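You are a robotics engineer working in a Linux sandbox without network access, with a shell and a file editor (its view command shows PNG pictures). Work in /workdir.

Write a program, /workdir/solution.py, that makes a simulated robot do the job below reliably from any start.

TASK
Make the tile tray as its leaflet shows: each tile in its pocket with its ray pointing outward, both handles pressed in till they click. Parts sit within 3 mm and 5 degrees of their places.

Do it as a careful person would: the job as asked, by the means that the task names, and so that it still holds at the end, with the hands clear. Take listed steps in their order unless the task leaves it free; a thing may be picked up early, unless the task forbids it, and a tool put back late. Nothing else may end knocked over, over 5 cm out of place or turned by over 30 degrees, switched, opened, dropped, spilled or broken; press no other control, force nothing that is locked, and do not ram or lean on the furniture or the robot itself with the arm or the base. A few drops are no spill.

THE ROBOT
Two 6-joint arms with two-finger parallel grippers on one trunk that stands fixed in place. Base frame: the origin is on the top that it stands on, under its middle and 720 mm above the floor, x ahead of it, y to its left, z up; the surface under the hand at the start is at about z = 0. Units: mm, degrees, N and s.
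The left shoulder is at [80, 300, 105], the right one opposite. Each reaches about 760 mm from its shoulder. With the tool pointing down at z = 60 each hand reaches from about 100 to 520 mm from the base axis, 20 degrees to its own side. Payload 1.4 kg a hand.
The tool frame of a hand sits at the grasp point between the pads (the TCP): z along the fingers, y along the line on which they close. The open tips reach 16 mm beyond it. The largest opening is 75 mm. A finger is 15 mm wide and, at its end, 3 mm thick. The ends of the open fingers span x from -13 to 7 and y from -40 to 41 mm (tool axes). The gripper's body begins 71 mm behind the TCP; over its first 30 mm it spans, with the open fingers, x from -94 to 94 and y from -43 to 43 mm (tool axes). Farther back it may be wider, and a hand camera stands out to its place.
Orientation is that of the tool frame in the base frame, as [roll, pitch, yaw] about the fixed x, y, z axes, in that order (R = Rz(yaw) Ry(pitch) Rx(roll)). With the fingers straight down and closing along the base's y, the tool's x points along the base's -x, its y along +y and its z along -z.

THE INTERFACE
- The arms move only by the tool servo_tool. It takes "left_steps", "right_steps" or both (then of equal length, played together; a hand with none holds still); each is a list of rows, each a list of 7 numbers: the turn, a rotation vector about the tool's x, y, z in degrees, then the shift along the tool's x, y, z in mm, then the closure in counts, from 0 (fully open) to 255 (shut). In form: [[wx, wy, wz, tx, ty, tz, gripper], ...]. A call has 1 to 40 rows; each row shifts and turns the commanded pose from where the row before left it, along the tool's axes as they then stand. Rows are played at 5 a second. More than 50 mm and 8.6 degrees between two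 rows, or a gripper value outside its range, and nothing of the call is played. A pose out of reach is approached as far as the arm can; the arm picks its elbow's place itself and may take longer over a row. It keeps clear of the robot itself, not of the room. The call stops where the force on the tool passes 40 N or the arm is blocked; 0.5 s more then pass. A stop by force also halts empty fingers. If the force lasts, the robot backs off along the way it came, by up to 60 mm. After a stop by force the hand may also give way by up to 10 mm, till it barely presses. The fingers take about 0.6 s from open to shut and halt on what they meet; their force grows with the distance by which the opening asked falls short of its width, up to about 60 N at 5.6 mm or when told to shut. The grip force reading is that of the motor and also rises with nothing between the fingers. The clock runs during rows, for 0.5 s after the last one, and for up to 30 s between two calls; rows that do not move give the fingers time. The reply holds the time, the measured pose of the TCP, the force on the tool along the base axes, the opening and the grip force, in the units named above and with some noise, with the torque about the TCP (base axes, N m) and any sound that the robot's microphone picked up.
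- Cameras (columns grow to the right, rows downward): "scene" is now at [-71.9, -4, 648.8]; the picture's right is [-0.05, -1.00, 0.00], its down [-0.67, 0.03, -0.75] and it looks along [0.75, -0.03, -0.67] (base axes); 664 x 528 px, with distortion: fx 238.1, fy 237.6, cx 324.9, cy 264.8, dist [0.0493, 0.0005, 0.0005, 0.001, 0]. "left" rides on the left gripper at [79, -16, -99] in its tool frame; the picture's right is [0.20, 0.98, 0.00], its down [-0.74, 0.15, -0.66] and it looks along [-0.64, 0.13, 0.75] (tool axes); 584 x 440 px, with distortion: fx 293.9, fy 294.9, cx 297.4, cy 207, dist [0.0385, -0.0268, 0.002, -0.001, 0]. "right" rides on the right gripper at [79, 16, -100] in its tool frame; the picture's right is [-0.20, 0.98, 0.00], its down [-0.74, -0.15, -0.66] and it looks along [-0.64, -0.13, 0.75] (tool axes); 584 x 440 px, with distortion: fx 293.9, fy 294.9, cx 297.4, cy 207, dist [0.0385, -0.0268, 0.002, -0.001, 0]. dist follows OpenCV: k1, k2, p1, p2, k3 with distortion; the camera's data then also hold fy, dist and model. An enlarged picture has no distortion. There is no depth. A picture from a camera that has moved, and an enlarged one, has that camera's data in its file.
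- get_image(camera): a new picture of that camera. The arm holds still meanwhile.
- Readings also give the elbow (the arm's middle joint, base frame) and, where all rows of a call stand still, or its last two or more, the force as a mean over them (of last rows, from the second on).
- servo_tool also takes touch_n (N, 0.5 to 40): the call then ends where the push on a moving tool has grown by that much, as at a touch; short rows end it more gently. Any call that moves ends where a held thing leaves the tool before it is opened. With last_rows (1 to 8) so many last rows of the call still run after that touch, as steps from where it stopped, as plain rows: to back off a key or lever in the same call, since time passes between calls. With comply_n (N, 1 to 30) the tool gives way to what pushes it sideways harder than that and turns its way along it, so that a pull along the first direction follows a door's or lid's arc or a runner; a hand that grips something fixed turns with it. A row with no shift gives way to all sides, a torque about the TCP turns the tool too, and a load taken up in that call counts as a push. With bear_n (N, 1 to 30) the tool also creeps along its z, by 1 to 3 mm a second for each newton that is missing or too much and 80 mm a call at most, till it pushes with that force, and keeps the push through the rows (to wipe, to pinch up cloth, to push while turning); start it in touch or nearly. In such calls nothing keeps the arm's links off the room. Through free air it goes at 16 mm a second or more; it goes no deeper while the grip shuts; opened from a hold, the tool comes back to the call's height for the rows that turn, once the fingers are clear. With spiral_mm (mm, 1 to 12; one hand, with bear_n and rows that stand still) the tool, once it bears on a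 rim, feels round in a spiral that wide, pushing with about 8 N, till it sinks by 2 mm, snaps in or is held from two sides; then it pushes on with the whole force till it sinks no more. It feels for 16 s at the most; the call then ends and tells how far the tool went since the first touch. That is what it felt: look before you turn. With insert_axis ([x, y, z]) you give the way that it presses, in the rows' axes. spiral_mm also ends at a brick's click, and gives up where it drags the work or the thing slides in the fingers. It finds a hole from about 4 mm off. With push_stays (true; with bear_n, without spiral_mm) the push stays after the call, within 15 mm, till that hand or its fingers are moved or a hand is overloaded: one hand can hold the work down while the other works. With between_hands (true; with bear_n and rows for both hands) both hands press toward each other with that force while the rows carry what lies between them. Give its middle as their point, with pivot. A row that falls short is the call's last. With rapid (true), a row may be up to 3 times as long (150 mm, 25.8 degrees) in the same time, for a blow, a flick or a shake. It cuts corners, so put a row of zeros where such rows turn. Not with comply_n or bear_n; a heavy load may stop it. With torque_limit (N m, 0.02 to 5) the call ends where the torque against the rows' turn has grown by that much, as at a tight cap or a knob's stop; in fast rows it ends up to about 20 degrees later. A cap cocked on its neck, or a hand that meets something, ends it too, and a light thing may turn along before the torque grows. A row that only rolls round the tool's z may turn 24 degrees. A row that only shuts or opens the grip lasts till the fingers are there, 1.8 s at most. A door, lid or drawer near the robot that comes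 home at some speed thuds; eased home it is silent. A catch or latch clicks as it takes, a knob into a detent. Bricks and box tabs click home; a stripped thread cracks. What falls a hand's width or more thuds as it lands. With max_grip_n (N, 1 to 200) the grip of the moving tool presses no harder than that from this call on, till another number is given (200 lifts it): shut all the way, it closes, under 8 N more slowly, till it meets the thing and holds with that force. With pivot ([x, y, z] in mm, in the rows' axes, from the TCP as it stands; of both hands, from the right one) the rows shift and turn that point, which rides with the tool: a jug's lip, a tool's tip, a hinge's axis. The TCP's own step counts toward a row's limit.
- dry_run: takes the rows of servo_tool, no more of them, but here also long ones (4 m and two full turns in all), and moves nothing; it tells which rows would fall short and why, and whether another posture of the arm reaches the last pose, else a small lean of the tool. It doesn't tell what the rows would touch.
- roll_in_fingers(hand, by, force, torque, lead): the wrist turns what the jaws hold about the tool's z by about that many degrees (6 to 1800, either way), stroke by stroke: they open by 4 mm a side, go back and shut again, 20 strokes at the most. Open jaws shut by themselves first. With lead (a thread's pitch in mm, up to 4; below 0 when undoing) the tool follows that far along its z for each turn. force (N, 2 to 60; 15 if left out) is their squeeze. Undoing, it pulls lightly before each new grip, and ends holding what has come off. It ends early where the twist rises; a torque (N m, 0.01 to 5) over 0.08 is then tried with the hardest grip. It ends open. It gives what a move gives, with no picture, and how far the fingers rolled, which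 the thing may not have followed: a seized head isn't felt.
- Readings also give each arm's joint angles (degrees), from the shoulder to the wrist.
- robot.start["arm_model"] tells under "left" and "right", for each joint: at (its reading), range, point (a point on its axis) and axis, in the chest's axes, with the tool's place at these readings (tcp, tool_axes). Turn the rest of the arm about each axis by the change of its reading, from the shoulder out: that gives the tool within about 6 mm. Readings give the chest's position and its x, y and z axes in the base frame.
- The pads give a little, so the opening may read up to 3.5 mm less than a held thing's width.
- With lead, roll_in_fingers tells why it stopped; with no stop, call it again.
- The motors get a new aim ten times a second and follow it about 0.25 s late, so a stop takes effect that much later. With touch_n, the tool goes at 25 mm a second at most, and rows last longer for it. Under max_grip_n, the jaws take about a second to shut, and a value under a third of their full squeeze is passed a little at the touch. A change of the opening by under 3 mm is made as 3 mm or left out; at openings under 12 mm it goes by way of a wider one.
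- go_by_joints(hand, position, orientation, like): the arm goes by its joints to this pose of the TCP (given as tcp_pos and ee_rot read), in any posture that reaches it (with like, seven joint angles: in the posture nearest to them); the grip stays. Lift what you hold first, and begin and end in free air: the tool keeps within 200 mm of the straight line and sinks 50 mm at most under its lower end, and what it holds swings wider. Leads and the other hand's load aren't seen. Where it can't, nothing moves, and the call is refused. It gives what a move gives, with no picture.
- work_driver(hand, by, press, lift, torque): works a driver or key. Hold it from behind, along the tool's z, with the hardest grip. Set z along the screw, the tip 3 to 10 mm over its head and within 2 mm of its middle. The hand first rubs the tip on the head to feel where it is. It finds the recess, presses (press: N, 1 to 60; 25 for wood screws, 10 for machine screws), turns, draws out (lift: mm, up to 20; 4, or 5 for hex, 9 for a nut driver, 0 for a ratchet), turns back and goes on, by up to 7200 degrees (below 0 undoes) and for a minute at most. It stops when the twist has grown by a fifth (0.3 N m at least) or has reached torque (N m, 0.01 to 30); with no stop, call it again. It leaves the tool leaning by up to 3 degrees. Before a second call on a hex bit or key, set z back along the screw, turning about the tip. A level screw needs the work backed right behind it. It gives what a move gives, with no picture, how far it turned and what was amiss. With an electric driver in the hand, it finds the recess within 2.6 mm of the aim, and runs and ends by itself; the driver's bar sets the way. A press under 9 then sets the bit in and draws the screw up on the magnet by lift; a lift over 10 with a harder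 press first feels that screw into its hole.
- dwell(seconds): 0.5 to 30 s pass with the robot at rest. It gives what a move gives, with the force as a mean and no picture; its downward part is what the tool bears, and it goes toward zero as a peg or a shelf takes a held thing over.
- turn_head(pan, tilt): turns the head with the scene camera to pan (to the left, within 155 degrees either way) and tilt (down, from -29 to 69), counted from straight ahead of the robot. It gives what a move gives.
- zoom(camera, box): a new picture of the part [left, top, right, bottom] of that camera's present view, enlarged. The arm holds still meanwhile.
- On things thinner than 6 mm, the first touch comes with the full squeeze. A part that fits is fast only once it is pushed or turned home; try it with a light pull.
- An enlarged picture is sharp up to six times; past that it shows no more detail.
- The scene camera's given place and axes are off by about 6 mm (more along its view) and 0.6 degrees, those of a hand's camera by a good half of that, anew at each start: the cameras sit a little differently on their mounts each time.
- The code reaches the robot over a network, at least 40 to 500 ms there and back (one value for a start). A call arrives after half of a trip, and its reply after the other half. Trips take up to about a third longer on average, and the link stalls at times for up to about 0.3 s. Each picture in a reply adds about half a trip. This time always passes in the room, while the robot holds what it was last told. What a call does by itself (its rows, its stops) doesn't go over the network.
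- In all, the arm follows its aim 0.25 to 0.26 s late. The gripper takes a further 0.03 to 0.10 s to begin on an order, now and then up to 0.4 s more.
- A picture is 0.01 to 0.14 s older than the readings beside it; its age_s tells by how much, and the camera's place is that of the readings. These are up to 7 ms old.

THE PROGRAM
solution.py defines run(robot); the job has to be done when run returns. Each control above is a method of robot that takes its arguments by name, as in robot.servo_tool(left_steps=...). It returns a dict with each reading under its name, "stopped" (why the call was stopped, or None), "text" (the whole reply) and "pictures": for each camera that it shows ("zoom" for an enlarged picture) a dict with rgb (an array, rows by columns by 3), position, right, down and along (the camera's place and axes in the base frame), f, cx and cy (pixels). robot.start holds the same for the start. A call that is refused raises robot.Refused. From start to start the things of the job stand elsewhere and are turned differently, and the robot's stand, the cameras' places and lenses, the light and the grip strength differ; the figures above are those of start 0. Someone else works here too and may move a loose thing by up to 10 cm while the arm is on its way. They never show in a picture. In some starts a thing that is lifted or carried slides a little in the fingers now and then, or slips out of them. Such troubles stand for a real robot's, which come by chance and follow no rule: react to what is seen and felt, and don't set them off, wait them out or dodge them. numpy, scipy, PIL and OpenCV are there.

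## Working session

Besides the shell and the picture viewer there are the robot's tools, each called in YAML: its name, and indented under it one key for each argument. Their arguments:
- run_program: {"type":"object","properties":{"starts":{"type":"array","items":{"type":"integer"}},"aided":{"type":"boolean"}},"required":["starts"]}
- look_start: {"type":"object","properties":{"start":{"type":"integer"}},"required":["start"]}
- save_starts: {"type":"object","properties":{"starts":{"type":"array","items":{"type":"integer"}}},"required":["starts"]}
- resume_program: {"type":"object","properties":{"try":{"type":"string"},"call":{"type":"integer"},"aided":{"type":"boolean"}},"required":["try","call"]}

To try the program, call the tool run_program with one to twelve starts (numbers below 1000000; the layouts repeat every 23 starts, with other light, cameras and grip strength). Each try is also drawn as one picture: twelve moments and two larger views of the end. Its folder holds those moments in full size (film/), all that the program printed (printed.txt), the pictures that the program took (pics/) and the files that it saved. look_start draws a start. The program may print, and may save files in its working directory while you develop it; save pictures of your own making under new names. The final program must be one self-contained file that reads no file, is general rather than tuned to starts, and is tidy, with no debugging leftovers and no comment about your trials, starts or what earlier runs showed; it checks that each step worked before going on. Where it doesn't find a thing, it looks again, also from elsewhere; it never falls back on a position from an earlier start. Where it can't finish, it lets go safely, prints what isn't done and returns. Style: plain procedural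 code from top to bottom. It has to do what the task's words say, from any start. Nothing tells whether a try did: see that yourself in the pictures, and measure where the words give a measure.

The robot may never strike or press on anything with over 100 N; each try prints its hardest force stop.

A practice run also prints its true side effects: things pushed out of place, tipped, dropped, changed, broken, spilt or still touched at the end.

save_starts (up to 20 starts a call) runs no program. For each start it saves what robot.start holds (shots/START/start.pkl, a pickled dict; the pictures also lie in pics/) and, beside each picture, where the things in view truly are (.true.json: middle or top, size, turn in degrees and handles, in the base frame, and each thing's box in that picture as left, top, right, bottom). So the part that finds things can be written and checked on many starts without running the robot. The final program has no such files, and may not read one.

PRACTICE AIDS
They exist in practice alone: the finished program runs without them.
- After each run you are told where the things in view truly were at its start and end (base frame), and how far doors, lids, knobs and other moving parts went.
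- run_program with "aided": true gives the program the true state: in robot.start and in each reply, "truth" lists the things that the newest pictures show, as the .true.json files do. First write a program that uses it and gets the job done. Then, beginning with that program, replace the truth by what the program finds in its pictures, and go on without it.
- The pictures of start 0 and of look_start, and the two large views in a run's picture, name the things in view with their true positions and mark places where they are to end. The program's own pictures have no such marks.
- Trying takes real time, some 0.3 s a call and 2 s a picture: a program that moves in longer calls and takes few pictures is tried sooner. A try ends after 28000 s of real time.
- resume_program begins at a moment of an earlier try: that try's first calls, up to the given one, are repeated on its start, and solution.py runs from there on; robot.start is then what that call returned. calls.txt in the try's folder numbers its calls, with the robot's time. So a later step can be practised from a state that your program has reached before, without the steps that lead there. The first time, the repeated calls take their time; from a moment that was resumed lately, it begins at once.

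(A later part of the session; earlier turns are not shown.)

```bash
cd /workdir; sed -n 1330,1815p solution.py
```

```text
def above(T, height):
    """A tool pose raised by so much, square to the line on which the fingers close."""
    up = np.array([0, 0, 1.0]) - T[2, 1] * T[:3, 1]
    return shift(*up / norm(up) * height) @ T


def reach_cost(hand, T):
    """How near a pose is to the end of the arm's range, and to poses already tried in vain for this part."""
    least = min(margin(hand, T), margin(hand, above(T, 30)) + 3)
    failed = sum((abs(gap_to(was, T)) < (25, 25, 25, 35, 35, 35)).all() for was in tried)
    return max(16 - least, 0) ** 2 / 50 + 5 * failed if least > 4 else np.inf


def take_cost(name, T):
    """How tight it is for the open hand at a pose, and the best opening."""
    openings = (70, 60, 54) if name in POCKETS else (40, 28, 20)
    boxes = obstacles([name])
    wide = apply(above(T, 30), hand_points(WIDEST))
    clear = [clearance(np.vstack([apply(T, hand_points(opening)), wide]), boxes, 2.5) for opening in openings]
    return min((max(6 - room_left, 0) ** 2 / 3 + 1.5 * k ** 2 if room_left > -4 else np.inf, opening)
               for k, (room_left, opening) in enumerate(zip(clear, openings)))


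def leave_cost(hand, name, T):
    """What it costs to bring a hand with a part to a pose; a finger between two tiles counts extra."""
    cost = reach_cost(hand, T)
    if cost < np.inf:
        points, boxes = hand_points(50 if name in POCKETS else 20), obstacles([name])
        if clearance(apply(T, points[points[:, 2] < 0]), boxes) < 5:
            return np.inf
        cost += 2 * (clearance(apply(T, [(1.5, y, 13) for y in (-31, 31)]), loose_boxes([name]) or boxes[:1]) < 1)
    return cost


def cheapest(hand, name, pose, grasps, goals, limit):
    """The best plan under a cost limit for one hand to take a part from a pose to one of the goals (cost, pose)."""
    best = None
    for start in (pose @ same for same in symmetries(name)):
        for cost, grasp in grasps:
            T = start @ grasp
            if cost >= limit or T[2, 2] > -0.5 or abs(T[2, 1]) > 0.72:
                continue
            cost += reach_cost(hand, T)
            tight, opening = take_cost(name, T) if cost < limit else (np.inf, 0)
            for extra, goal in goals:
                if cost + tight + extra < limit:
                    total = cost + tight + extra + leave_cost(hand, name, goal @ grasp)
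                    if total < limit:
                        best, limit = dict(cost=total, hand=hand, start=start, grasp=grasp, opening=opening, goal=goal), total
    return best


def direct_plan(name, pose, limit):
    """The best plan under a cost limit that gets a part from a pose to the tray without setting it down."""
    goals = [(0, room['tray'] @ home) for home in homes(name)]
    plan = cheapest('left', name, pose, TO_POCKET if name in POCKETS else TO_HOLES, goals, limit)
    if plan or name in POCKETS:
        return plan and dict(plan, purpose='fit')
    plan = cheapest('right', name, pose, TO_HAND_OVER, [(0, HAND_OVER)], limit)
    return plan and dict(plan, purpose='hand over')


def free_spot(name):
    """A free place on the table that both hands reach."""
    radius, boxes = 52 if name in POCKETS else 72, obstacles([name])[1:]
    grid = [np.array([x, y, 0.0]) for x in range(220, 400, 15) for y in range(-135, 136, 15)]
    return min(grid, key=lambda spot: 5 * max(radius - clearance(spot[None] + (0, 0, 5), boxes), 0)
               + max(norm(spot - shoulder(hand)) for hand in SIDES))


def aside_goals(name, spot):
    """Poses, with their costs, in which to leave a part at a spot so that it can go to the tray from there."""
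    lying = shift(z=10) if name in POCKETS else shift(0, 12, 6) @ turn(x=-90)
    goals = []
    for yaw in range(0, 360, 20):
        pose = shift(*spot) @ turn(z=yaw) @ lying
        onward = direct_plan(name, pose, 4)
        goals.append((onward['cost'] if onward else 12, pose))
    return sorted(goals, key=lambda goal: goal[0])


def tipping(goals):
    """Leaning poses from which a handle that is let go falls over into lying ones."""
    return [(cost, shift(z=up) @ goal @ turn(x=roll)) for cost, goal in goals for up, roll in ((9, -40), (27.5, 65))]


def make_plan(name):
    """How to move a part on: straight to the tray if that goes well, else by way of a free spot.
    None if no hand gets at it."""
    best = direct_plan(name, parts[name], 40)
    if best is None or best['cost'] > 7:
        goals = aside_goals(name, free_spot(name))
        ways = [(TILE_ASIDE, goals)] if name in POCKETS else [(HANDLE_ASIDE, goals), (HANDLE_OVER, tipping(goals))]
        for hand in SIDES:
            for grasps, goals in ways:
                plan = cheapest(hand, name, parts[name], grasps, goals, best['cost'] - 6 if best else 60)
                best = dict(plan, purpose='set aside', cost=plan['cost'] + 6) if plan else best
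    return best


# -------------------- The work

def holding(hand):
    """Whether the fingers stand as wide as the part that they should hold."""
    low, high = (42, 50) if arms[hand]['holds'][0] in POCKETS else (4, 14.5)
    return low < finger_gap(hand) < high


def grip(hand, name, pose, grasp):
    """Shut the fingers on a part at a pose; the pads square it up to the grasp. Returns whether they hold it."""
    off = gap_to(inv(grasp), inv(tool(hand)) @ pose)
    arms[hand]['holds'] = name, nudge(inv(grasp), off * (1, 0, 1, 0, 1, 0))
    set_grip(hand, 0)
    return holding(hand)


def let_go(hand, opening):
    """Open the fingers, wider if they then pinch something else such as a pocket's walls, and draw them away upwards."""
    name, in_hand = arms[hand]['holds']
    parts[name], arms[hand]['holds'] = tool(hand) @ in_hand, None
    set_grip(hand, opening)
    for _ in range(2):
        if finger_gap(hand) > arms[hand]['opening'] + 0.8 and link['reply'][hand + '_grasp_force'] > 7:
            set_grip(hand, finger_gap(hand) + 4)
    glide(hand, above(tool(hand), 12), pace=4, learn=0)
    glide(hand, above(tool(hand), 30))


def move_in(hand, T):
    """Take the open fingers the last way to a grasp. Returns whether nothing held them back."""
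    for _ in range(3):
        if not glide(hand, T, pace=4):
            return False
        short = apply(inv(tool(hand)), T[:3, 3])[2]
        if short < 1.3:
            break
    return short < 4


def take(name, plan):
    """Grip a part as planned, after a last look at it. Returns whether the hand holds it."""
    hand, planned = plan['hand'], plan['start'] @ plan['grasp']
    if planned[1, 3] * SIDES[hand] < -120:
        park(other(hand))
    use(hand)
    parts[name], arms[hand]['opening'] = plan['start'], WIDEST
    if not (travel(hand, above(planned, 45)) and glide(hand, above(planned, 30))):
        return False
    seen = examine(hand, name)
    if seen is None:
        return False
    T, tight = seen @ plan['grasp'], take_cost(name, parts[name] @ plan['grasp'])[0]
    if (abs(gap_to(planned, T)) > 14).any() or margin(hand, T) < 1 or tight > plan['cost'] + 6:
        return False
    plan['goal'] = shift(z=seen[2, 3] - parts[name][2, 3]) @ plan['goal']
    arms[hand]['opening'] = plan['opening']
    settle(hand, above(T, 12), 1.5 if tight < 1 else 0.7)
    if not move_in(hand, T):
        glide(hand, above(T, 45))
        return False
    if not grip(hand, name, seen, plan['grasp']):
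        let_go(hand, plan['opening'])
        return False
    del parts[name]
    return True


def lift(hand):
    """Raise what a hand has gripped. Returns whether it still holds it."""
    T = pose_at(hand, arms[hand]['goal'])
    return glide(hand, above(T, 20), above(T, 45)) and holding(hand)


def set_aside(hand, goal):
    """Put the held part down at a pose, or beside it if that place is no longer free."""
    name, in_hand = arms[hand]['holds']
    if not travel(hand, above(goal @ inv(in_hand), 45)):
        return
    spot = free_spot(name)
    glance(hand, spot)
    T = shift(*free_spot(name) - spot) @ goal @ inv(in_hand)
    if holding(hand) and travel(hand, above(T, 14)) and glide(hand, shift(z=-1) @ T, pace=4, learn=0):
        let_go(hand, 62 if name in POCKETS else 28)
        parts[name] = grounded(name, parts[name])


def unload(hand):
    """Leave a hand empty. What it holds is put down at a free spot, else right below it; what has slipped out
    is put on the map below it."""
    for _ in range(3):
        if arms[hand]['holds'] and holding(hand):
            name, in_hand = arms[hand]['holds']
            use(hand)
            goals = aside_goals(name, free_spot(name))
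            goals += tipping(goals) if name in HANDLES else []
            set_aside(hand, min(goals, key=lambda goal: goal[0] + leave_cost(hand, name, goal[1] @ inv(in_hand)))[1])
    if arms[hand]['holds']:
        name, in_hand = arms[hand]['holds']
        below = fallen(name, tool(hand) @ in_hand)
        if holding(hand):
            glide(hand, below @ inv(in_hand), pace=4, learn=0)
            let_go(hand, WIDEST)
        else:
            print(f'Slipped from the {hand} hand: {name}')
        parts[name], arms[hand]['holds'] = below, None


def see_tray(hand, point, radius):
    """A view around a point and the tray's pose in it, which is None if it does not show."""
    view, tiles = look(hand, point, radius), placed & set(POCKETS)
    boxes = loose_boxes(grow=2.5) + held_boxes('left', 2.5) + hand_boxes(other(hand), tool(other(hand)))
    seen, share = fit_tray(view, room['tray'], tiles, boxes)
    if share < 0.6:
        guess, _ = find_tray(view, room['tray'], boxes)
        moved = [(guess @ inv(room['tray']) @ box, half) for box, half in boxes]
        seen, share = max((seen, share), fit_tray(view, guess, tiles, moved), key=lambda found: found[1])
    return view, seen if share > 0.5 else None


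def line_up(home, measure, height):
    """Bring the part in the left hand exactly above its home, by so much. Returns the tool's pose for the home, or None."""
    for tolerance in (0, 0.6, 0.6, 0.7, 0.8, 1.0, 1.2, 1.5, 2.0):
        if not holding('left'):
            return None
        tray = measure()
        if tray is None:
            glide('left', shift(z=5) @ tool('left'))
            continue
        T = tray @ home @ inv(arms['left']['holds'][1])
        off = gap_to(shift(z=height) @ tray @ home, tool('left') @ arms['left']['holds'][1])
        if norm(off[:2]) < tolerance and norm(off[3:]) < 1.4 * tolerance and abs(off[2]) < 2:
            return T
        if margin('left', T) < 1 or not settle('left', shift(z=height) @ T, max(tolerance - 0.15, 0.55)):
            return None


def carry_over(home, height):
    return travel('left', shift(z=height) @ room['tray'] @ home @ inv(arms['left']['holds'][1]))


def tile_in_hand(view, name, guess):
    """The pose of a held tile in the tool's frame, from a view in that frame, or None."""
    kind, guess, spread = kind_of(name), guess @ ray_turn(name), (4, 1, 4, 0.7, 6, 1)
    quality, pose = fit_tile(view, kind, [guess], spread)
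    if quality < 1.7:
        slid = [slide(view, tile_images(view, kind), TILES[kind], nudge(guess, np.array([0, 0, 0, 0, pitch, 0])), 12)
                for pitch in (0, -10, 10, -20, 20)]
        quality, pose = fit_tile(view, kind, [guess, *slid], spread)
    return pose @ inv(ray_turn(name)) if quality else None


def measure_tile():
    """Find out how the tile sits in the left hand. Returns the tray's pose as that hand sees it, or None."""
    name, in_hand = arms['left']['holds']
    view = look('left', apply(tool('left'), in_hand[:3, 3]), 45)
    in_hand = tile_in_hand(dict(view, pose=inv(tool('left')) @ view['pose']), name, in_hand)
    if in_hand is not None:
        arms['left']['holds'] = name, in_hand
        return see_tray('left', room['tray'][:3, 3], 150)[1]


def tile_in_place(name):
    """Whether the left hand, from where it is, sees a tile lying flat in its pocket and not propped on a wall."""
    home, kind = room['tray'] @ pocket(name), kind_of(name)
    _, tray = see_tray('left', home[:3, 3], 110)
    if tray is None:
        return False
    view, boxes = look('left', home[:3, 3], 50), loose_boxes([name]) + [tray_box(room['tray'])]
    view['pose'] = room['tray'] @ inv(tray) @ view['pose']
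    propped = [home @ turn(z=side) @ shift(3, 0, 2.5) @ turn(y=-6) @ turn(z=-side) for side in (0, 90, 180, 270)]
    guesses = [guess @ ray_turn(name) for guess in (home, *propped)]
    quality, pose = fit_tile(view, kind, guesses, (2, 2, 0.5, 0.3, 0.3, 1.5), boxes)
    if quality and (quality < 1.7 or tilt_of(pose) > 3):
        quality, pose = fit_tile(view, kind, [pose], (3, 3, 3, 5, 5, 5), boxes, (1.5, 1, 0.7, 0.5))
    if not quality:
        return False
    off = gap_to(home @ ray_turn(name), pose)
    return norm(off[:2]) < 3.2 and off[2] + 0.4 * norm(off[3:5]) < 4.2 and abs(off[5]) < 3


def lay_tile(name):
    """Lay the tile that the left hand holds into its pocket, a little off the square outer walls.
    Returns whether it is in."""
    home = shift(*np.multiply(POCKETS[name], -0.8)) @ pocket(name)
    T = line_up(home, measure_tile, 8) if carry_over(home, 24) else None
    if T is None or not glide('left', shift(z=1) @ T, pace=4, learn=0):
        return False
    let_go('left', 50.5)
    return tile_in_place(name)


def best_handle(views, guess, reach, spread, boxes):
    """The pose and quality of a held handle in views, starting from a guess and from where each view would shift it."""
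    guesses = [guess] + [slide(view, handle_images(view), HANDLE, guess, reach, boxes) for view in views]
    fits = [fit_handle(views, guess, (5, 4, 3, 2), spread, boxes)[0] for guess in guesses]
    return max((fit_handle(views, pose, (2, 1.5, 1, 0.7, 0.5), spread, boxes) for pose in fits), key=lambda found: found[1])


def squared(in_hand):
    """A handle's pose in the tool's frame, set midway between the pads and flat against them."""
    axis = in_hand[:3, abs(in_hand[1, :3]).argmax()]
    return nudge(in_hand, np.r_[0, -in_hand[1, 3], 0, np.degrees(np.cross(axis * np.sign(axis[1]), (0, 1, 0)))])


def refit_handle(hand, views):
    """Find out from views how the handle sits in a hand. Returns whether they show it."""
    name, in_hand = arms[hand]['holds']
    views = [dict(view, pose=inv(tool(hand)) @ view['pose']) for view in views]
    seen, quality = best_handle(views, squared(in_hand), 12, (5, 0.5, 5, 0.4, 6, 0.4), hand_boxes(hand, np.eye(4)))
    if quality > 1.1:
        arms[hand]['holds'] = name, seen
    return quality > 1.1


def offer_handle():
    """Hold out the handle in the right hand. Returns its pose as the left hand sees it from two sides, or None."""
    if not (travel('right', HAND_OVER @ inv(arms['right']['holds'][1])) and holding('right')):
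        return None
    refit_handle('right', [look('right', posts_middle(HAND_OVER), 65)])
    in_hand = arms['right']['holds'][1]
    pose, views, arms['left']['opening'] = tool('right') @ in_hand, [], WIDEST
    stand_by('left')
    for aside in (-45, 65):
        if not travel('left', pose @ shift(y=aside) @ TAKE_OVER @ shift(z=-95)):
            return None
        views.append(look('left', posts_middle(pose), 80))
    for reach in (21, 3):
        pose, quality = best_handle(views, pose, reach, (10, 10, 10, 3, 3, 3), hand_boxes('right', pose @ inv(in_hand)))
    return pose if quality > 1.1 and holding('right') else None


def hand_over(name):
    """Pass a handle from the right hand to the left one. Returns whether the left one holds it."""
    pose = offer_handle()
    if pose is None:
        return False
    T = pose @ TAKE_OVER
    away, arms['left']['opening'] = -T[:3, 2], 34
    taken = (glide('left', shift(*away * 60) @ T, pace=20) and settle('left', shift(*away * 18) @ T, 1.5, away * 14)
             and move_in('left', T) and grip('left', name, pose, TAKE_OVER))
    giver = 'right' if taken else 'left'
    arms[giver]['holds'] = None
    set_grip(giver, 30)
    glide(giver, tool(giver) @ shift(z=-20), tool(giver) @ shift(z=-55), pace=8)
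    return taken and holding('left')


def watch(point):
    """Turn the right hand's camera on a point from the side, from as high as it reaches. Returns whether it got there."""
    arms['right']['opening'] = WIDEST
    points, boxes = swept_points('right'), in_the_way('right')
    for _, far, slope in sorted((far / 12 - slope, far, slope) for far in range(380, 640, 20) for slope in range(14, 33, 3)):
        T = shift(*point) @ turn(z=82) @ turn(y=slope) @ shift(-far) @ turn(y=124) @ turn(x=-7) @ shift(-79, -16, 100)
        if margin('right', T) > 8 and clearance(apply(T, points), boxes) > 22:
            return travel('right', T)
    return False


def measure_handle():
    """Find out how the handle sits in the left hand, with the right one watching from the side. Returns the tray's pose
    as the left hand sees it, or None."""
    pose = tool('left') @ arms['left']['holds'][1]
    close = look('left', posts_middle(pose), 60)
    _, tray = see_tray('left', room['tray'][:3, 3], 150)
    side, side_tray = see_tray('right', apply(pose, (0, 0, -30)), 85)
    if tray is not None and side_tray is not None:
        if refit_handle('left', [close, dict(side, pose=tray @ inv(side_tray) @ side['pose'])]):
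            return tray


def press_handle(name):
    """Put the handle that the left hand holds into its holes and press it home. Returns whether it is in."""
    in_hand = arms['left']['holds'][1]
    home = min((home @ same for home in homes(name) for same in symmetries(name)),
               key=lambda home: leave_cost('left', name, room['tray'] @ home @ inv(in_hand)) - home[1, 3] / 200)
    stand_by('right')
    if not (carry_over(home, 26) and watch((room['tray'] @ home)[:3, 3])):
        return False
    for x, y, yaw in SEEK:
        T = line_up(shift(x, y) @ home @ turn(z=yaw), measure_handle, 11)
        if T is None:
            return False
        link['heard'] = ''
        if glide('left', shift(z=1) @ T, pace=4, learn=0) and tool('left')[2, 3] < T[2, 3] + 5 and press(T):
            let_go('left', 34)
            return True
        if not glide('left', shift(z=18) @ T, pace=5, learn=0):
            return False
    return False


def press(T):
    """Push the left hand ever harder down on a pose, then ease off. Returns whether it clicked."""
    for depth in range(4, 64, 4):
        if clicked() or link['reply']['left_wrist_force'][2] > 35 or not glide('left', shift(z=-depth) @ T, pace=4, learn=0):
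            break
    glide('left', tool('left'), pace=6, learn=0)
    return clicked()


def clicked():
    return 'snap' in link['heard'] or 'click' in link['heard']


def carry_out(name, plan):
    """Move a part on as planned. Returns whether it is then in its place.

    A handle that already stands in its holes is only pressed: if it has clicked before, lifting it would lift the tray."""
    standing = name in HANDLES and near_home(name) and plan['purpose'] == 'fit'
    if not take(name, plan):
        tried.append(plan['start'] @ plan['grasp'])
        return False
    if standing:
        link['heard'] = ''
        press(tool('left'))
        let_go('left', 34)
        return clicked() or near_home(name)
    if not lift(plan['hand']):
        return False
    if plan['purpose'] == 'set aside':
        set_aside(plan['hand'], plan['goal'])
        return False
    if plan['purpose'] == 'hand over':
        return hand_over(name) and press_handle(name)
    tried.append(plan['goal'] @ plan['grasp'])
    return lay_tile(name) if name in POCKETS else press_handle(name)


def fit_part(name):
    """Get one part into its place, starting over where something goes amiss. Returns whether it is there."""
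    tried.clear()
    for roll in (0, 0, 40, -40, 20, -20, 70, -70, 0, 40):
        if name not in parts or not inspect(name, roll):
            if not search(name):
                return False
        elif name in POCKETS and near_home(name) and tile_in_place(name):
            return True
        else:
            plan = make_plan(name)
            if plan and carry_out(name, plan):
                return True
            if arms['left']['holds'] and holding('left'):
                follow_tray()
            for hand in SIDES:
                unload(hand)
    return False


def fit_parts(names):
    """Fit parts whose order is free; one that fails gets a second turn after the others. Returns whether all are in."""
    for name in [*names, *names]:
        if name not in placed and fit_part(name):
            placed.add(name)
            if name in POCKETS:
                parts[name] = room['tray'] @ pocket(name)
    return placed.issuperset(names)


def tiles_still_in():
    """Look at each pocket again and refit the tiles that are not in theirs. Returns whether they all are."""
    for name in sorted(POCKETS, key=POCKETS.get):
        if not any(look_from_above(parts[name][:3, 3], 70, roll) and tile_in_place(name) for roll in (0, 45, -45)):
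            placed.remove(name)
    return fit_parts(POCKETS)


def run(robot):
    connect(robot)
    try:
        map_table()
        for hand in SIDES:
            calibrate(hand)
        middle, edge, corner = ([name for name in POCKETS if kind_of(name) == kind] for kind in range(3))
        if fit_parts(middle) and fit_parts(edge) and fit_parts(corner) and tiles_still_in() and fit_parts(HANDLES):
            tiles_still_in()
    except Exception as trouble:
        print('Stopped:', trouble)
        for hand in SIDES:
            restate(hand)
    for hand in SIDES:
        unload(hand)
    for hand in SIDES:
        park(hand)
    robot.turn_head(pan=30, tilt=50)
    missing = [name for name in (*POCKETS, *HANDLES) if name not in placed]
    print('Not in place: ' + ', '.join(missing) if missing else 'The tray is finished.')
```

run_program:
  starts: [58,59,60,61,62,63,64,65,66,67,68]
  aided: false

```text
start 58: the program ran to its end; ended at 1079 s after 581 calls; force stops 0; side effects: none; picture: runs/032_start58/film.png
truly, at the start (base frame, mm): teal tile middle [295.0, 415.0, 15.0], turned -94.0 degrees; blue tile middle [381.0, 467.0, 15.0], turned -29.0 degrees; purple tile middle [484.0, -400.0, 15.0], turned -153.0 degrees; green tile middle [278.0, -406.0, 15.0], turned 101.0 degrees; yellow tile middle [460.0, 345.0, 15.0], turned -115.0 degrees; pink tile middle [458.0, -309.0, 15.0], turned 160.0 degrees; white tile middle [380.0, 330.0, 15.0], turned 92.0 degrees; orange tile middle [241.0, -234.0, 15.0], turned 59.0 degrees; red tile middle [295.0, 330.0, 15.0], turned 3.0 degrees; tray handle middle [470.0, 119.0, 31.0], turned 51.0 degrees; tray handle middle [456.0, -96.0, 6.0], turned -4.0 degrees; tile work board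 middle [355.0, 245.0, 11.0], turned -90.0 degrees; tile parts board middle [372.0, -388.0, 5.0], turned -92.0 degrees; tray frame middle [310.0, 147.0, 17.0], turned -90.0 degrees; tile tray leaflet middle [648.0, 1.0, 133.0], turned -90.0 degrees
truly, at the end (base frame, mm): teal tile middle [363.0, 201.0, 24.0], turned -90.0 degrees; blue tile middle [363.0, 148.0, 24.0], turned -90.0 degrees; purple tile middle [363.0, 94.0, 24.0], turned -90.0 degrees; green tile middle [312.0, 200.0, 24.0], turned -90.0 degrees; yellow tile middle [310.0, 147.0, 24.0], turned 180.0 degrees; pink tile middle [310.0, 95.0, 24.0], turned -90.0 degrees; white tile middle [257.0, 201.0, 24.0], turned -90.0 degrees; orange tile middle [258.0, 149.0, 24.0], turned -90.0 degrees; red tile middle [258.0, 94.0, 24.0], turned -90.0 degrees; tray handle middle [310.0, 50.0, 36.0], turned 90.0 degrees; tray handle middle [311.0, 246.0, 36.0], turned -91.0 degrees; tile parts board middle [372.0, -388.0, 5.0], turned -92.0 degrees
The tray is finished.

start 59: the program ran to its end; ended at 921 s after 599 calls; force stops 0; side effects: none; picture: runs/032_start59/film.png
truly, at the start (base frame, mm): teal tile middle [307.0, 480.0, 15.0], turned -35.0 degrees; blue tile middle [504.0, 573.0, 14.0], turned 160.0 degrees; purple tile middle [454.0, -184.0, 15.0], turned 42.0 degrees; green tile middle [168.0, -150.0, 12.0], turned 144.0 degrees; yellow tile middle [494.0, 474.0, 15.0], turned -174.0 degrees; pink tile middle [242.0, -333.0, 15.0], turned 122.0 degrees; white tile middle [412.0, 564.0, 15.0], turned 136.0 degrees; orange tile middle [329.0, -276.0, 15.0], turned -147.0 degrees; red tile middle [450.0, 406.0, 15.0], turned 170.0 degrees; tray handle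 middle [514.0, 221.0, 15.0], turned 4.0 degrees; tray handle middle [383.0, 103.0, 10.0], turned -90.0 degrees; tile parts board middle [335.0, -248.0, 5.0], turned -90.0 degrees; tile work board middle [355.0, 345.0, 11.0], turned -90.0 degrees; tray frame middle [310.0, 247.0, 17.0], turned -90.0 degrees; order tray middle [430.0, 980.0, 195.0], turned -90.0 degrees
truly, at the end (base frame, mm): teal tile middle [363.0, 301.0, 24.0], turned -90.0 degrees; blue tile middle [363.0, 249.0, 24.0], turned -90.0 degrees; purple tile middle [363.0, 194.0, 24.0], turned -90.0 degrees; green tile middle [311.0, 300.0, 24.0], turned -90.0 degrees; yellow tile middle [310.0, 247.0, 24.0], turned -180.0 degrees; pink tile middle [311.0, 195.0, 24.0], turned -90.0 degrees; white tile middle [258.0, 300.0, 24.0], turned -90.0 degrees; orange tile middle [258.0, 249.0, 24.0], turned -90.0 degrees; red tile middle [258.0, 194.0, 24.0], turned -90.0 degrees; tray handle middle [311.0, 150.0, 36.0], turned -90.0 degrees; tray handle middle [311.0, 346.0, 36.0], turned -90.0 degrees; tile parts board middle [335.0, -248.0, 5.0], turned -90.0 degrees
The tray is finished.

start 60: the program ran to its end; ended at 975 s after 662 calls; force stops 0; side effects: none; picture: runs/032_start60/film.png
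truly, at the start (base frame, mm): teal tile middle [340.0, 451.0, 15.0], turned 158.0 degrees; blue tile middle [426.0, 468.0, 15.0], turned -77.0 degrees; purple tile middle [269.0, -387.0, 15.0], turned 153.0 degrees; green tile middle [455.0, -361.0, 15.0], turned -129.0 degrees; yellow tile middle [510.0, 476.0, 14.0], turned -154.0 degrees; pink tile middle [352.0, -418.0, 15.0], turned 127.0 degrees; white tile middle [463.0, 327.0, 15.0], turned 165.0 degrees; orange tile middle [477.0, -227.0, 15.0], turned -39.0 degrees; red tile middle [261.0, 318.0, 15.0], turned 141.0 degrees; tray handle middle [497.0, 224.0, 22.0], turned 180.0 degrees; tray handle middle [452.0, 12.0, 14.0], turned -98.0 degrees; tile parts board middle [350.0, -341.0, 5.0], turned -92.0 degrees; tile work board middle [355.0, 245.0, 11.0], turned -90.0 degrees; tile tray leaflet middle [648.0, 22.0, 133.0], turned -90.0 degrees; tray frame middle [310.0, 147.0, 17.0], turned -90.0 degrees
truly, at the end (base frame, mm): teal tile middle [363.0, 199.0, 24.0], turned -90.0 degrees; blue tile middle [362.0, 147.0, 24.0], turned -90.0 degrees; purple tile middle [363.0, 92.0, 24.0], turned -90.0 degrees; green tile middle [308.0, 199.0, 24.0], turned -90.0 degrees; yellow tile middle [309.0, 146.0, 24.0], turned 180.0 degrees; pink tile middle [309.0, 94.0, 24.0], turned -90.0 degrees; white tile middle [256.0, 200.0, 24.0], turned -90.0 degrees; orange tile middle [256.0, 147.0, 24.0], turned -90.0 degrees; red tile middle [256.0, 93.0, 24.0], turned -90.0 degrees; tray handle middle [309.0, 244.0, 36.0], turned 90.0 degrees; tray handle middle [309.0, 48.0, 36.0], turned -90.0 degrees; tile parts board middle [350.0, -341.0, 5.0], turned -92.0 degrees
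The tray is finished.

start 61: the program ran to its end; ended at 114 s after 58 calls; force stops 0; side effects: none; picture: runs/032_start61/film.png
truly, at the start (base frame, mm): teal tile middle [310.0, 507.0, 15.0], turned -175.0 degrees; blue tile middle [475.0, 502.0, 15.0], turned 174.0 degrees; purple tile middle [309.0, -345.0, 15.0], turned -116.0 degrees; green tile middle [503.0, -231.0, 15.0], turned 176.0 degrees; yellow tile middle [519.0, 425.0, 13.0], turned -137.0 degrees; pink tile middle [337.0, -191.0, 15.0], turned -20.0 degrees; white tile middle [387.0, 454.0, 15.0], turned 62.0 degrees; orange tile middle [467.0, -290.0, 15.0], turned 176.0 degrees; red tile middle [261.0, 401.0, 15.0], turned 114.0 degrees; tray handle middle [476.0, 256.0, 31.0], turned 56.0 degrees; tray handle middle [332.0, 33.0, 6.0], turned -85.0 degrees; tile parts board middle [368.0, -303.0, 5.0], turned -93.0 degrees; order tray middle [430.0, 930.0, 195.0], turned -90.0 degrees; tile work board middle [355.0, 295.0, 11.0], turned -90.0 degrees
truly, at the end (base frame, mm): teal tile middle [310.0, 507.0, 15.0], turned -175.0 degrees; blue tile middle [475.0, 502.0, 15.0], turned 174.0 degrees; purple tile middle [309.0, -345.0, 15.0], turned -116.0 degrees; green tile middle [503.0, -231.0, 15.0], turned 176.0 degrees; yellow tile middle [519.0, 425.0, 13.0], turned -137.0 degrees; pink tile middle [337.0, -191.0, 15.0], turned -20.0 degrees; white tile middle [387.0, 454.0, 15.0], turned 62.0 degrees; orange tile middle [467.0, -290.0, 15.0], turned 176.0 degrees; red tile middle [261.0, 401.0, 15.0], turned 114.0 degrees; tray handle middle [476.0, 256.0, 31.0], turned 56.0 degrees; tray handle middle [332.0, 33.0, 6.0], turned -85.0 degrees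; tile parts board middle [368.0, -303.0, 5.0], turned -93.0 degrees
Stopped: the right hand did not find the tray
Not in place: yellow, blue, orange, green, pink, teal, purple, white, red, first handle, second handle

start 62: the program ran to its end; ended at 880 s after 597 calls; force stops 0; side effects: none; picture: runs/032_start62/film.png
truly, at the start (base frame, mm): teal tile middle [465.0, 452.0, 15.0], turned -111.0 degrees; blue tile middle [313.0, 453.0, 15.0], turned 136.0 degrees; purple tile middle [455.0, -225.0, 15.0], turned 87.0 degrees; green tile middle [325.0, -340.0, 15.0], turned -85.0 degrees; yellow tile middle [505.0, 328.0, 15.0], turned -62.0 degrees; pink tile middle [245.0, -195.0, 15.0], turned 10.0 degrees; white tile middle [406.0, 305.0, 15.0], turned -10.0 degrees; orange tile middle [422.0, -353.0, 15.0], turned -24.0 degrees; red tile middle [265.0, 303.0, 15.0], turned -164.0 degrees; tray handle middle [492.0, 211.0, 23.0], turned 180.0 degrees; tray handle middle [470.0, 41.0, 16.0], turned -65.0 degrees; tile parts board middle [356.0, -307.0, 5.0], turned -87.0 degrees; tile work board middle [355.0, 245.0, 11.0], turned -90.0 degrees; tray frame middle [310.0, 147.0, 17.0], turned -90.0 degrees; tile tray leaflet middle [644.0, 2.0, 133.0], turned -89.0 degrees
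truly, at the end (base frame, mm): teal tile middle [363.0, 200.0, 24.0], turned -90.0 degrees; blue tile middle [363.0, 148.0, 24.0], turned -90.0 degrees; purple tile middle [362.0, 94.0, 24.0], turned -90.0 degrees; green tile middle [309.0, 200.0, 24.0], turned -90.0 degrees; yellow tile middle [309.0, 147.0, 24.0], turned -90.0 degrees; pink tile middle [309.0, 95.0, 24.0], turned -90.0 degrees; white tile middle [256.0, 201.0, 24.0], turned -90.0 degrees; orange tile middle [257.0, 148.0, 24.0], turned -90.0 degrees; red tile middle [256.0, 94.0, 24.0], turned -90.0 degrees; tray handle middle [309.0, 50.0, 36.0], turned 90.0 degrees; tray handle middle [310.0, 246.0, 36.0], turned 89.0 degrees; tile parts board middle [356.0, -307.0, 5.0], turned -87.0 degrees
The tray is finished.

start 63: the program ran to its end; ended at 937 s after 603 calls; force stops 0; side effects: none; picture: runs/032_start63/film.png
truly, at the start (base frame, mm): teal tile middle [382.0, 584.0, 12.0], turned 18.0 degrees; blue tile middle [275.0, 526.0, 15.0], turned -73.0 degrees; purple tile middle [414.0, -281.0, 15.0], turned -120.0 degrees; green tile middle [282.0, -165.0, 15.0], turned 98.0 degrees; yellow tile middle [476.0, 562.0, 15.0], turned -45.0 degrees; pink tile middle [318.0, -258.0, 15.0], turned 72.0 degrees; white tile middle [380.0, 430.0, 15.0], turned 92.0 degrees; orange tile middle [323.0, -355.0, 15.0], turned -17.0 degrees; red tile middle [464.0, 439.0, 15.0], turned 168.0 degrees; tray handle middle [510.0, 175.0, 15.0], turned 0.0 degrees; tray handle middle [469.0, 29.0, 6.0], turned -62.0 degrees; tile parts board middle [413.0, -280.0, 5.0], turned -95.0 degrees; tile work board middle [355.0, 345.0, 11.0], turned -90.0 degrees; tray frame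 middle [310.0, 247.0, 17.0], turned -90.0 degrees; order tray middle [430.0, 980.0, 195.0], turned -90.0 degrees
truly, at the end (base frame, mm): teal tile middle [363.0, 300.0, 24.0], turned -90.0 degrees; blue tile middle [363.0, 248.0, 24.0], turned -90.0 degrees; purple tile middle [364.0, 194.0, 24.0], turned -90.0 degrees; green tile middle [311.0, 300.0, 24.0], turned -90.0 degrees; yellow tile middle [310.0, 248.0, 24.0], turned -90.0 degrees; pink tile middle [312.0, 195.0, 24.0], turned -90.0 degrees; white tile middle [257.0, 300.0, 24.0], turned -90.0 degrees; orange tile middle [258.0, 247.0, 24.0], turned -90.0 degrees; red tile middle [258.0, 195.0, 24.0], turned -90.0 degrees; tray handle middle [311.0, 150.0, 36.0], turned -90.0 degrees; tray handle middle [310.0, 346.0, 36.0], turned -90.0 degrees; tile parts board middle [413.0, -280.0, 5.0], turned -95.0 degrees
The tray is finished.

start 64: the program ran to its end; ended at 1076 s after 584 calls; force stops 0; side effects: none; picture: runs/032_start64/film.png
truly, at the start (base frame, mm): teal tile middle [261.0, 445.0, 15.0], turned -16.0 degrees; blue tile middle [397.0, 482.0, 15.0], turned -82.0 degrees; purple tile middle [218.0, -184.0, 15.0], turned 76.0 degrees; green tile middle [292.0, -200.0, 15.0], turned -64.0 degrees; yellow tile middle [483.0, 405.0, 15.0], turned 6.0 degrees; pink tile middle [482.0, -212.0, 15.0], turned -100.0 degrees; white tile middle [488.0, 509.0, 15.0], turned 42.0 degrees; orange tile middle [454.0, -284.0, 15.0], turned -121.0 degrees; red tile middle [363.0, 357.0, 15.0], turned 66.0 degrees; tray handle middle [517.0, 236.0, 16.0], turned 1.0 degrees; tray handle middle [410.0, -165.0, 16.0], turned -164.0 degrees; tile parts board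 middle [360.0, -293.0, 5.0], turned -92.0 degrees; tile work board middle [355.0, 295.0, 11.0], turned -90.0 degrees; order tray middle [430.0, 930.0, 195.0], turned -90.0 degrees; tray frame middle [310.0, 197.0, 17.0], turned -90.0 degrees
truly, at the end (base frame, mm): teal tile middle [363.0, 251.0, 24.0], turned -90.0 degrees; blue tile middle [363.0, 198.0, 24.0], turned -90.0 degrees; purple tile middle [363.0, 144.0, 24.0], turned -90.0 degrees; green tile middle [310.0, 250.0, 24.0], turned -90.0 degrees; yellow tile middle [310.0, 198.0, 24.0], turned 0.0 degrees; pink tile middle [311.0, 144.0, 24.0], turned -90.0 degrees; white tile middle [258.0, 251.0, 24.0], turned -90.0 degrees; orange tile middle [258.0, 197.0, 24.0], turned -90.0 degrees; red tile middle [257.0, 145.0, 24.0], turned -90.0 degrees; tray handle middle [311.0, 100.0, 36.0], turned -90.0 degrees; tray handle middle [310.0, 296.0, 36.0], turned -90.0 degrees; tile parts board middle [360.0, -293.0, 5.0], turned -92.0 degrees
The tray is finished.

start 65: the program ran to its end; ended at 881 s after 568 calls; force stops 0; side effects: none; picture: runs/032_start65/film.png
truly, at the start (base frame, mm): teal tile middle [354.0, 483.0, 12.0], turned -7.0 degrees; blue tile middle [270.0, 449.0, 15.0], turned 158.0 degrees; purple tile middle [461.0, -250.0, 15.0], turned -70.0 degrees; green tile middle [265.0, -320.0, 15.0], turned -42.0 degrees; yellow tile middle [492.0, 428.0, 15.0], turned -35.0 degrees; pink tile middle [243.0, -231.0, 15.0], turned 80.0 degrees; white tile middle [526.0, 310.0, 12.0], turned 123.0 degrees; orange tile middle [390.0, -393.0, 15.0], turned 177.0 degrees; red tile middle [312.0, 345.0, 15.0], turned 6.0 degrees; tray handle middle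 [470.0, 230.0, 33.0], turned 0.0 degrees; tray handle middle [398.0, -163.0, 13.0], turned 77.0 degrees; tile parts board middle [365.0, -330.0, 5.0], turned -91.0 degrees; tile work board middle [355.0, 245.0, 11.0], turned -90.0 degrees; tile tray leaflet middle [640.0, 10.0, 133.0], turned -90.0 degrees; tray frame middle [310.0, 147.0, 17.0], turned -90.0 degrees; order tray middle [430.0, 880.0, 195.0], turned -90.0 degrees
truly, at the end (base frame, mm): teal tile middle [364.0, 200.0, 24.0], turned -90.0 degrees; blue tile middle [364.0, 148.0, 24.0], turned -90.0 degrees; purple tile middle [363.0, 93.0, 24.0], turned -90.0 degrees; green tile middle [312.0, 201.0, 24.0], turned -90.0 degrees; yellow tile middle [310.0, 146.0, 24.0], turned -90.0 degrees; pink tile middle [310.0, 94.0, 24.0], turned -90.0 degrees; white tile middle [257.0, 200.0, 24.0], turned -90.0 degrees; orange tile middle [258.0, 148.0, 24.0], turned -90.0 degrees; red tile middle [258.0, 94.0, 24.0], turned -90.0 degrees; tray handle middle [311.0, 49.0, 36.0], turned -90.0 degrees; tray handle middle [311.0, 245.0, 36.0], turned -91.0 degrees; tile parts board middle [365.0, -330.0, 5.0], turned -91.0 degrees
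The tray is finished.

start 66: the program ran to its end; ended at 967 s after 639 calls; force stops 0; side effects: none; picture: runs/032_start66/film.png
truly, at the start (base frame, mm): teal tile middle [493.0, 462.0, 15.0], turned 31.0 degrees; blue tile middle [229.0, 479.0, 12.0], turned -175.0 degrees; purple tile middle [312.0, -407.0, 15.0], turned 149.0 degrees; green tile middle [415.0, -427.0, 15.0], turned 114.0 degrees; yellow tile middle [306.0, 344.0, 15.0], turned -6.0 degrees; pink tile middle [257.0, -215.0, 15.0], turned 96.0 degrees; white tile middle [466.0, 325.0, 15.0], turned -162.0 degrees; orange tile middle [458.0, -226.0, 15.0], turned 166.0 degrees; red tile middle [385.0, 441.0, 15.0], turned 104.0 degrees; tray handle middle [480.0, 178.0, 16.0], turned 92.0 degrees; tray handle middle [471.0, -76.0, 6.0], turned 141.0 degrees; tile parts board middle [375.0, -340.0, 5.0], turned -90.0 degrees; tile work board middle [355.0, 245.0, 11.0], turned -90.0 degrees; tray frame middle [310.0, 147.0, 17.0], turned -90.0 degrees; tile tray leaflet middle [640.0, 10.0, 133.0], turned -90.0 degrees
truly, at the end (base frame, mm): teal tile middle [363.0, 201.0, 24.0], turned -90.0 degrees; blue tile middle [363.0, 148.0, 24.0], turned -90.0 degrees; purple tile middle [363.0, 94.0, 24.0], turned -90.0 degrees; green tile middle [310.0, 200.0, 24.0], turned -90.0 degrees; yellow tile middle [310.0, 146.0, 24.0], turned -90.0 degrees; pink tile middle [311.0, 95.0, 24.0], turned -90.0 degrees; white tile middle [258.0, 200.0, 24.0], turned -90.0 degrees; orange tile middle [258.0, 146.0, 24.0], turned -90.0 degrees; red tile middle [257.0, 94.0, 24.0], turned -90.0 degrees; tray handle middle [311.0, 49.0, 36.0], turned -90.0 degrees; tray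 handle middle [310.0, 245.0, 36.0], turned -90.0 degrees; tile parts board middle [375.0, -340.0, 5.0], turned -90.0 degrees
The tray is finished.

start 67: the program ran to its end; ended at 1285 s after 677 calls; force stops 0; side effects: none; picture: runs/032_start67/film.png
truly, at the start (base frame, mm): teal tile middle [421.0, 414.0, 15.0], turned 48.0 degrees; blue tile middle [265.0, 582.0, 12.0], turned 110.0 degrees; purple tile middle [492.0, -191.0, 15.0], turned -48.0 degrees; green tile middle [414.0, -239.0, 15.0], turned -20.0 degrees; yellow tile middle [521.0, 538.0, 13.0], turned 142.0 degrees; pink tile middle [262.0, -308.0, 15.0], turned 19.0 degrees; white tile middle [526.0, 408.0, 11.0], turned 102.0 degrees; orange tile middle [408.0, -322.0, 15.0], turned 2.0 degrees; red tile middle [309.0, 506.0, 15.0], turned -111.0 degrees; tray handle middle [434.0, 181.0, 16.0], turned -174.0 degrees; tray handle middle [426.0, 9.0, 6.0], turned -105.0 degrees; tile parts board middle [375.0, -240.0, 5.0], turned -90.0 degrees; tile work board middle [355.0, 345.0, 11.0], turned -90.0 degrees; tray frame middle [310.0, 247.0, 17.0], turned -90.0 degrees; order tray middle [430.0, 980.0, 195.0], turned -90.0 degrees; tile tray leaflet middle [642.0, 77.0, 133.0], turned -89.0 degrees
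truly, at the end (base frame, mm): teal tile middle [362.0, 300.0, 24.0], turned -90.0 degrees; blue tile middle [362.0, 246.0, 24.0], turned -90.0 degrees; purple tile middle [362.0, 194.0, 24.0], turned -90.0 degrees; green tile middle [308.0, 299.0, 24.0], turned -90.0 degrees; yellow tile middle [308.0, 247.0, 24.0], turned 90.0 degrees; pink tile middle [309.0, 194.0, 24.0], turned -90.0 degrees; white tile middle [256.0, 300.0, 24.0], turned -90.0 degrees; orange tile middle [256.0, 247.0, 24.0], turned -90.0 degrees; red tile middle [257.0, 193.0, 24.0], turned -90.0 degrees; tray handle middle [309.0, 344.0, 36.0], turned -90.0 degrees; tray handle middle [309.0, 148.0, 36.0], turned -90.0 degrees; tile parts board middle [375.0, -240.0, 5.0], turned -90.0 degrees
Slipped from the right hand: purple
The tray is finished.

start 68: the program ran to its end; ended at 889 s after 577 calls; force stops 0; side effects: none; picture: runs/032_start68/film.png
truly, at the start (base frame, mm): teal tile middle [274.0, 534.0, 15.0], turned -70.0 degrees; blue tile middle [380.0, 515.0, 15.0], turned -177.0 degrees; purple tile middle [463.0, -164.0, 15.0], turned 74.0 degrees; green tile middle [485.0, -273.0, 15.0], turned -12.0 degrees; yellow tile middle [446.0, 414.0, 15.0], turned 60.0 degrees; pink tile middle [344.0, -215.0, 15.0], turned -66.0 degrees; white tile middle [349.0, 445.0, 15.0], turned -28.0 degrees; orange tile middle [306.0, -374.0, 15.0], turned -63.0 degrees; red tile middle [464.0, 580.0, 13.0], turned 28.0 degrees; tray handle middle [437.0, 103.0, 14.0], turned -97.0 degrees; tray handle middle [464.0, 7.0, 6.0], turned 96.0 degrees; tile parts board middle [373.0, -286.0, 5.0], turned -83.0 degrees; tile work board middle [355.0, 345.0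, 11.0], turned -90.0 degrees; tray frame middle [310.0, 247.0, 17.0], turned -90.0 degrees; order tray middle [430.0, 980.0, 195.0], turned -90.0 degrees
truly, at the end (base frame, mm): teal tile middle [363.0, 300.0, 24.0], turned -90.0 degrees; blue tile middle [364.0, 246.0, 24.0], turned -90.0 degrees; purple tile middle [364.0, 193.0, 24.0], turned -90.0 degrees; green tile middle [310.0, 299.0, 24.0], turned -90.0 degrees; yellow tile middle [310.0, 246.0, 24.0], turned 0.0 degrees; pink tile middle [311.0, 193.0, 24.0], turned -90.0 degrees; white tile middle [258.0, 299.0, 24.0], turned -90.0 degrees; orange tile middle [258.0, 245.0, 24.0], turned -90.0 degrees; red tile middle [257.0, 193.0, 24.0], turned -90.0 degrees; tray handle middle [311.0, 148.0, 36.0], turned -90.0 degrees; tray handle middle [310.0, 344.0, 36.0], turned -90.0 degrees; tile parts board middle [373.0, -286.0, 5.0], turned -83.0 degrees
The tray is finished.
```

```bash
cd /workdir; cut -c1-200 runs/032_start61/calls.txt; ls runs/032_start61/pics | grep png | tr '\n' ' '; cat dev/mont.py; cat dev/t_s2.py
```

```text
1 6.0 s servo_tool
2 11.1 s servo_tool
3 12.2 s turn_head
4 12.3 s zoom
5 13.7 s turn_head
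6 13.8 s zoom
7 15.7 s turn_head
8 15.8 s zoom
9 30.3 s servo_tool
10 32.1 s servo_tool
11 32.1 s zoom
12 32.2 s zoom
13 35.3 s servo_tool
14 35.3 s zoom
15 35.4 s zoom
16 40.5 s servo_tool
17 40.5 s zoom
18 40.6 s zoom
19 44.2 s servo_tool
20 44.3 s zoom
21 44.4 s zoom
22 49.0 s servo_tool
23 49.1 s zoom
24 55.9 s servo_tool
25 56.0 s zoom
26 60.0 s servo_tool
27 64.2 s servo_tool
28 68.2 s servo_tool
29 68.3 s zoom
30 68.4 s zoom
31 71.2 s servo_tool
32 71.2 s zoom
33 71.3 s zoom
34 75.8 s servo_tool
35 75.8 s zoom
36 75.9 s zoom
37 78.7 s servo_tool
38 78.8 s zoom
39 78.9 s zoom
40 82.2 s servo_tool
41 82.2 s zoom
42 82.3 s zoom
43 85.1 s servo_tool
44 85.2 s zoom
45 85.2 s zoom
46 89.7 s servo_tool
47 89.7 s zoom
48 89.8 s zoom
49 92.6 s servo_tool
50 92.7 s zoom
51 92.8 s zoom
52 95.3 s go_by_joints
53 96.1 s go_by_joints
54 97.2 s servo_tool
55 103.0 s servo_tool
56 105.4 s servo_tool
57 111.8 s servo_tool
58 113.5 s turn_head
000_left.png 000_right.png 000_scene.png 006_zoom.png 008_zoom.png 010_zoom.png 014_zoom.png 015_zoom.png 017_zoom.png 019_zoom.png 022_zoom.png 023_zoom.png 025_zoom.png 026_zoom.png 029_zoom.png 032_zoom.png 037_zoom.png 038_zoom.png 041_zoom.png 042_zoom.png 044_zoom.png 045_zoom.png 048_zoom.png 049_zoom.png 051_zoom.png 052_zoom.png 055_zoom.png 056_zoom.png 058_zoom.png 059_zoom.png 062_zoom.png 063_zoom.png #!/usr/bin/env python3
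import sys,cv2,numpy as np,os
def mont(ims,cols,out='/workdir/pics/m.png',labels=None,scale=1):
    h=max(i.shape[0] for i in ims);w=max(i.shape[1] for i in ims)
    rows=(len(ims)+cols-1)//cols
    M=np.zeros((rows*h,cols*w,3),np.uint8)
    for k,i in enumerate(ims):
        y,x=k//cols*h,k%cols*w
        M[y:y+i.shape[0],x:x+i.shape[1]]=i
    if scale!=1:M=cv2.resize(M,None,fx=scale,fy=scale,interpolation=cv2.INTER_AREA)
    if labels:
        for k,l in enumerate(labels):
            y,x=int(k//cols*h*scale),int(k%cols*w*scale)
            cv2.putText(M,str(l),(x+3,y+14),0,.45,(0,0,0),3);cv2.putText(M,str(l),(x+3,y+14),0,.45,(0,255,255),1)
    cv2.imwrite(out,M)
if __name__=='__main__':
    cols=int(sys.argv[1]);scale=float(sys.argv[2]);fs=sys.argv[3:]
    mont([cv2.imread(f) for f in fs],cols,labels=[os.path.basename(f)[:-4] for f in fs],scale=scale)
exec(open('/workdir/dev/lg.py').read())
from PIL import Image
def pic(run,n):
    j=json.load(open(f'/workdir/runs/{run}/pics/{n:03d}_zoom.json'));j['rgb']=np.array(Image.open(f'/workdir/runs/{run}/pics/{n:03d}_zoom.png').convert('RGB'));return make_view(j)
def survey(run):
    room.clear();parts.clear();placed.clear()
    ns=sorted(int(f.split('/')[-1][:3]) for f in glob.glob(f'/workdir/runs/{run}/pics/*_zoom.json'))[:3]
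    views=[pic(run,n) for n in ns]
    assert map_room(views)
    enter_parts(views)
    return views
if __name__=='__main__':
    views=survey('023_start16')
    print(list(parts))
    for v in views+[pic('023_start16',n) for n in (655,663,702)]:
        brass=(features(v,'is brass')>0.5)
        P=[p for p in spots(v,brass,25,420) if norm(p[:2]-(492,211))<70]
        print([np.round(p) for p in P],[round(norm(a-b)) for i,a in enumerate(P) for b in P[:i]])
```

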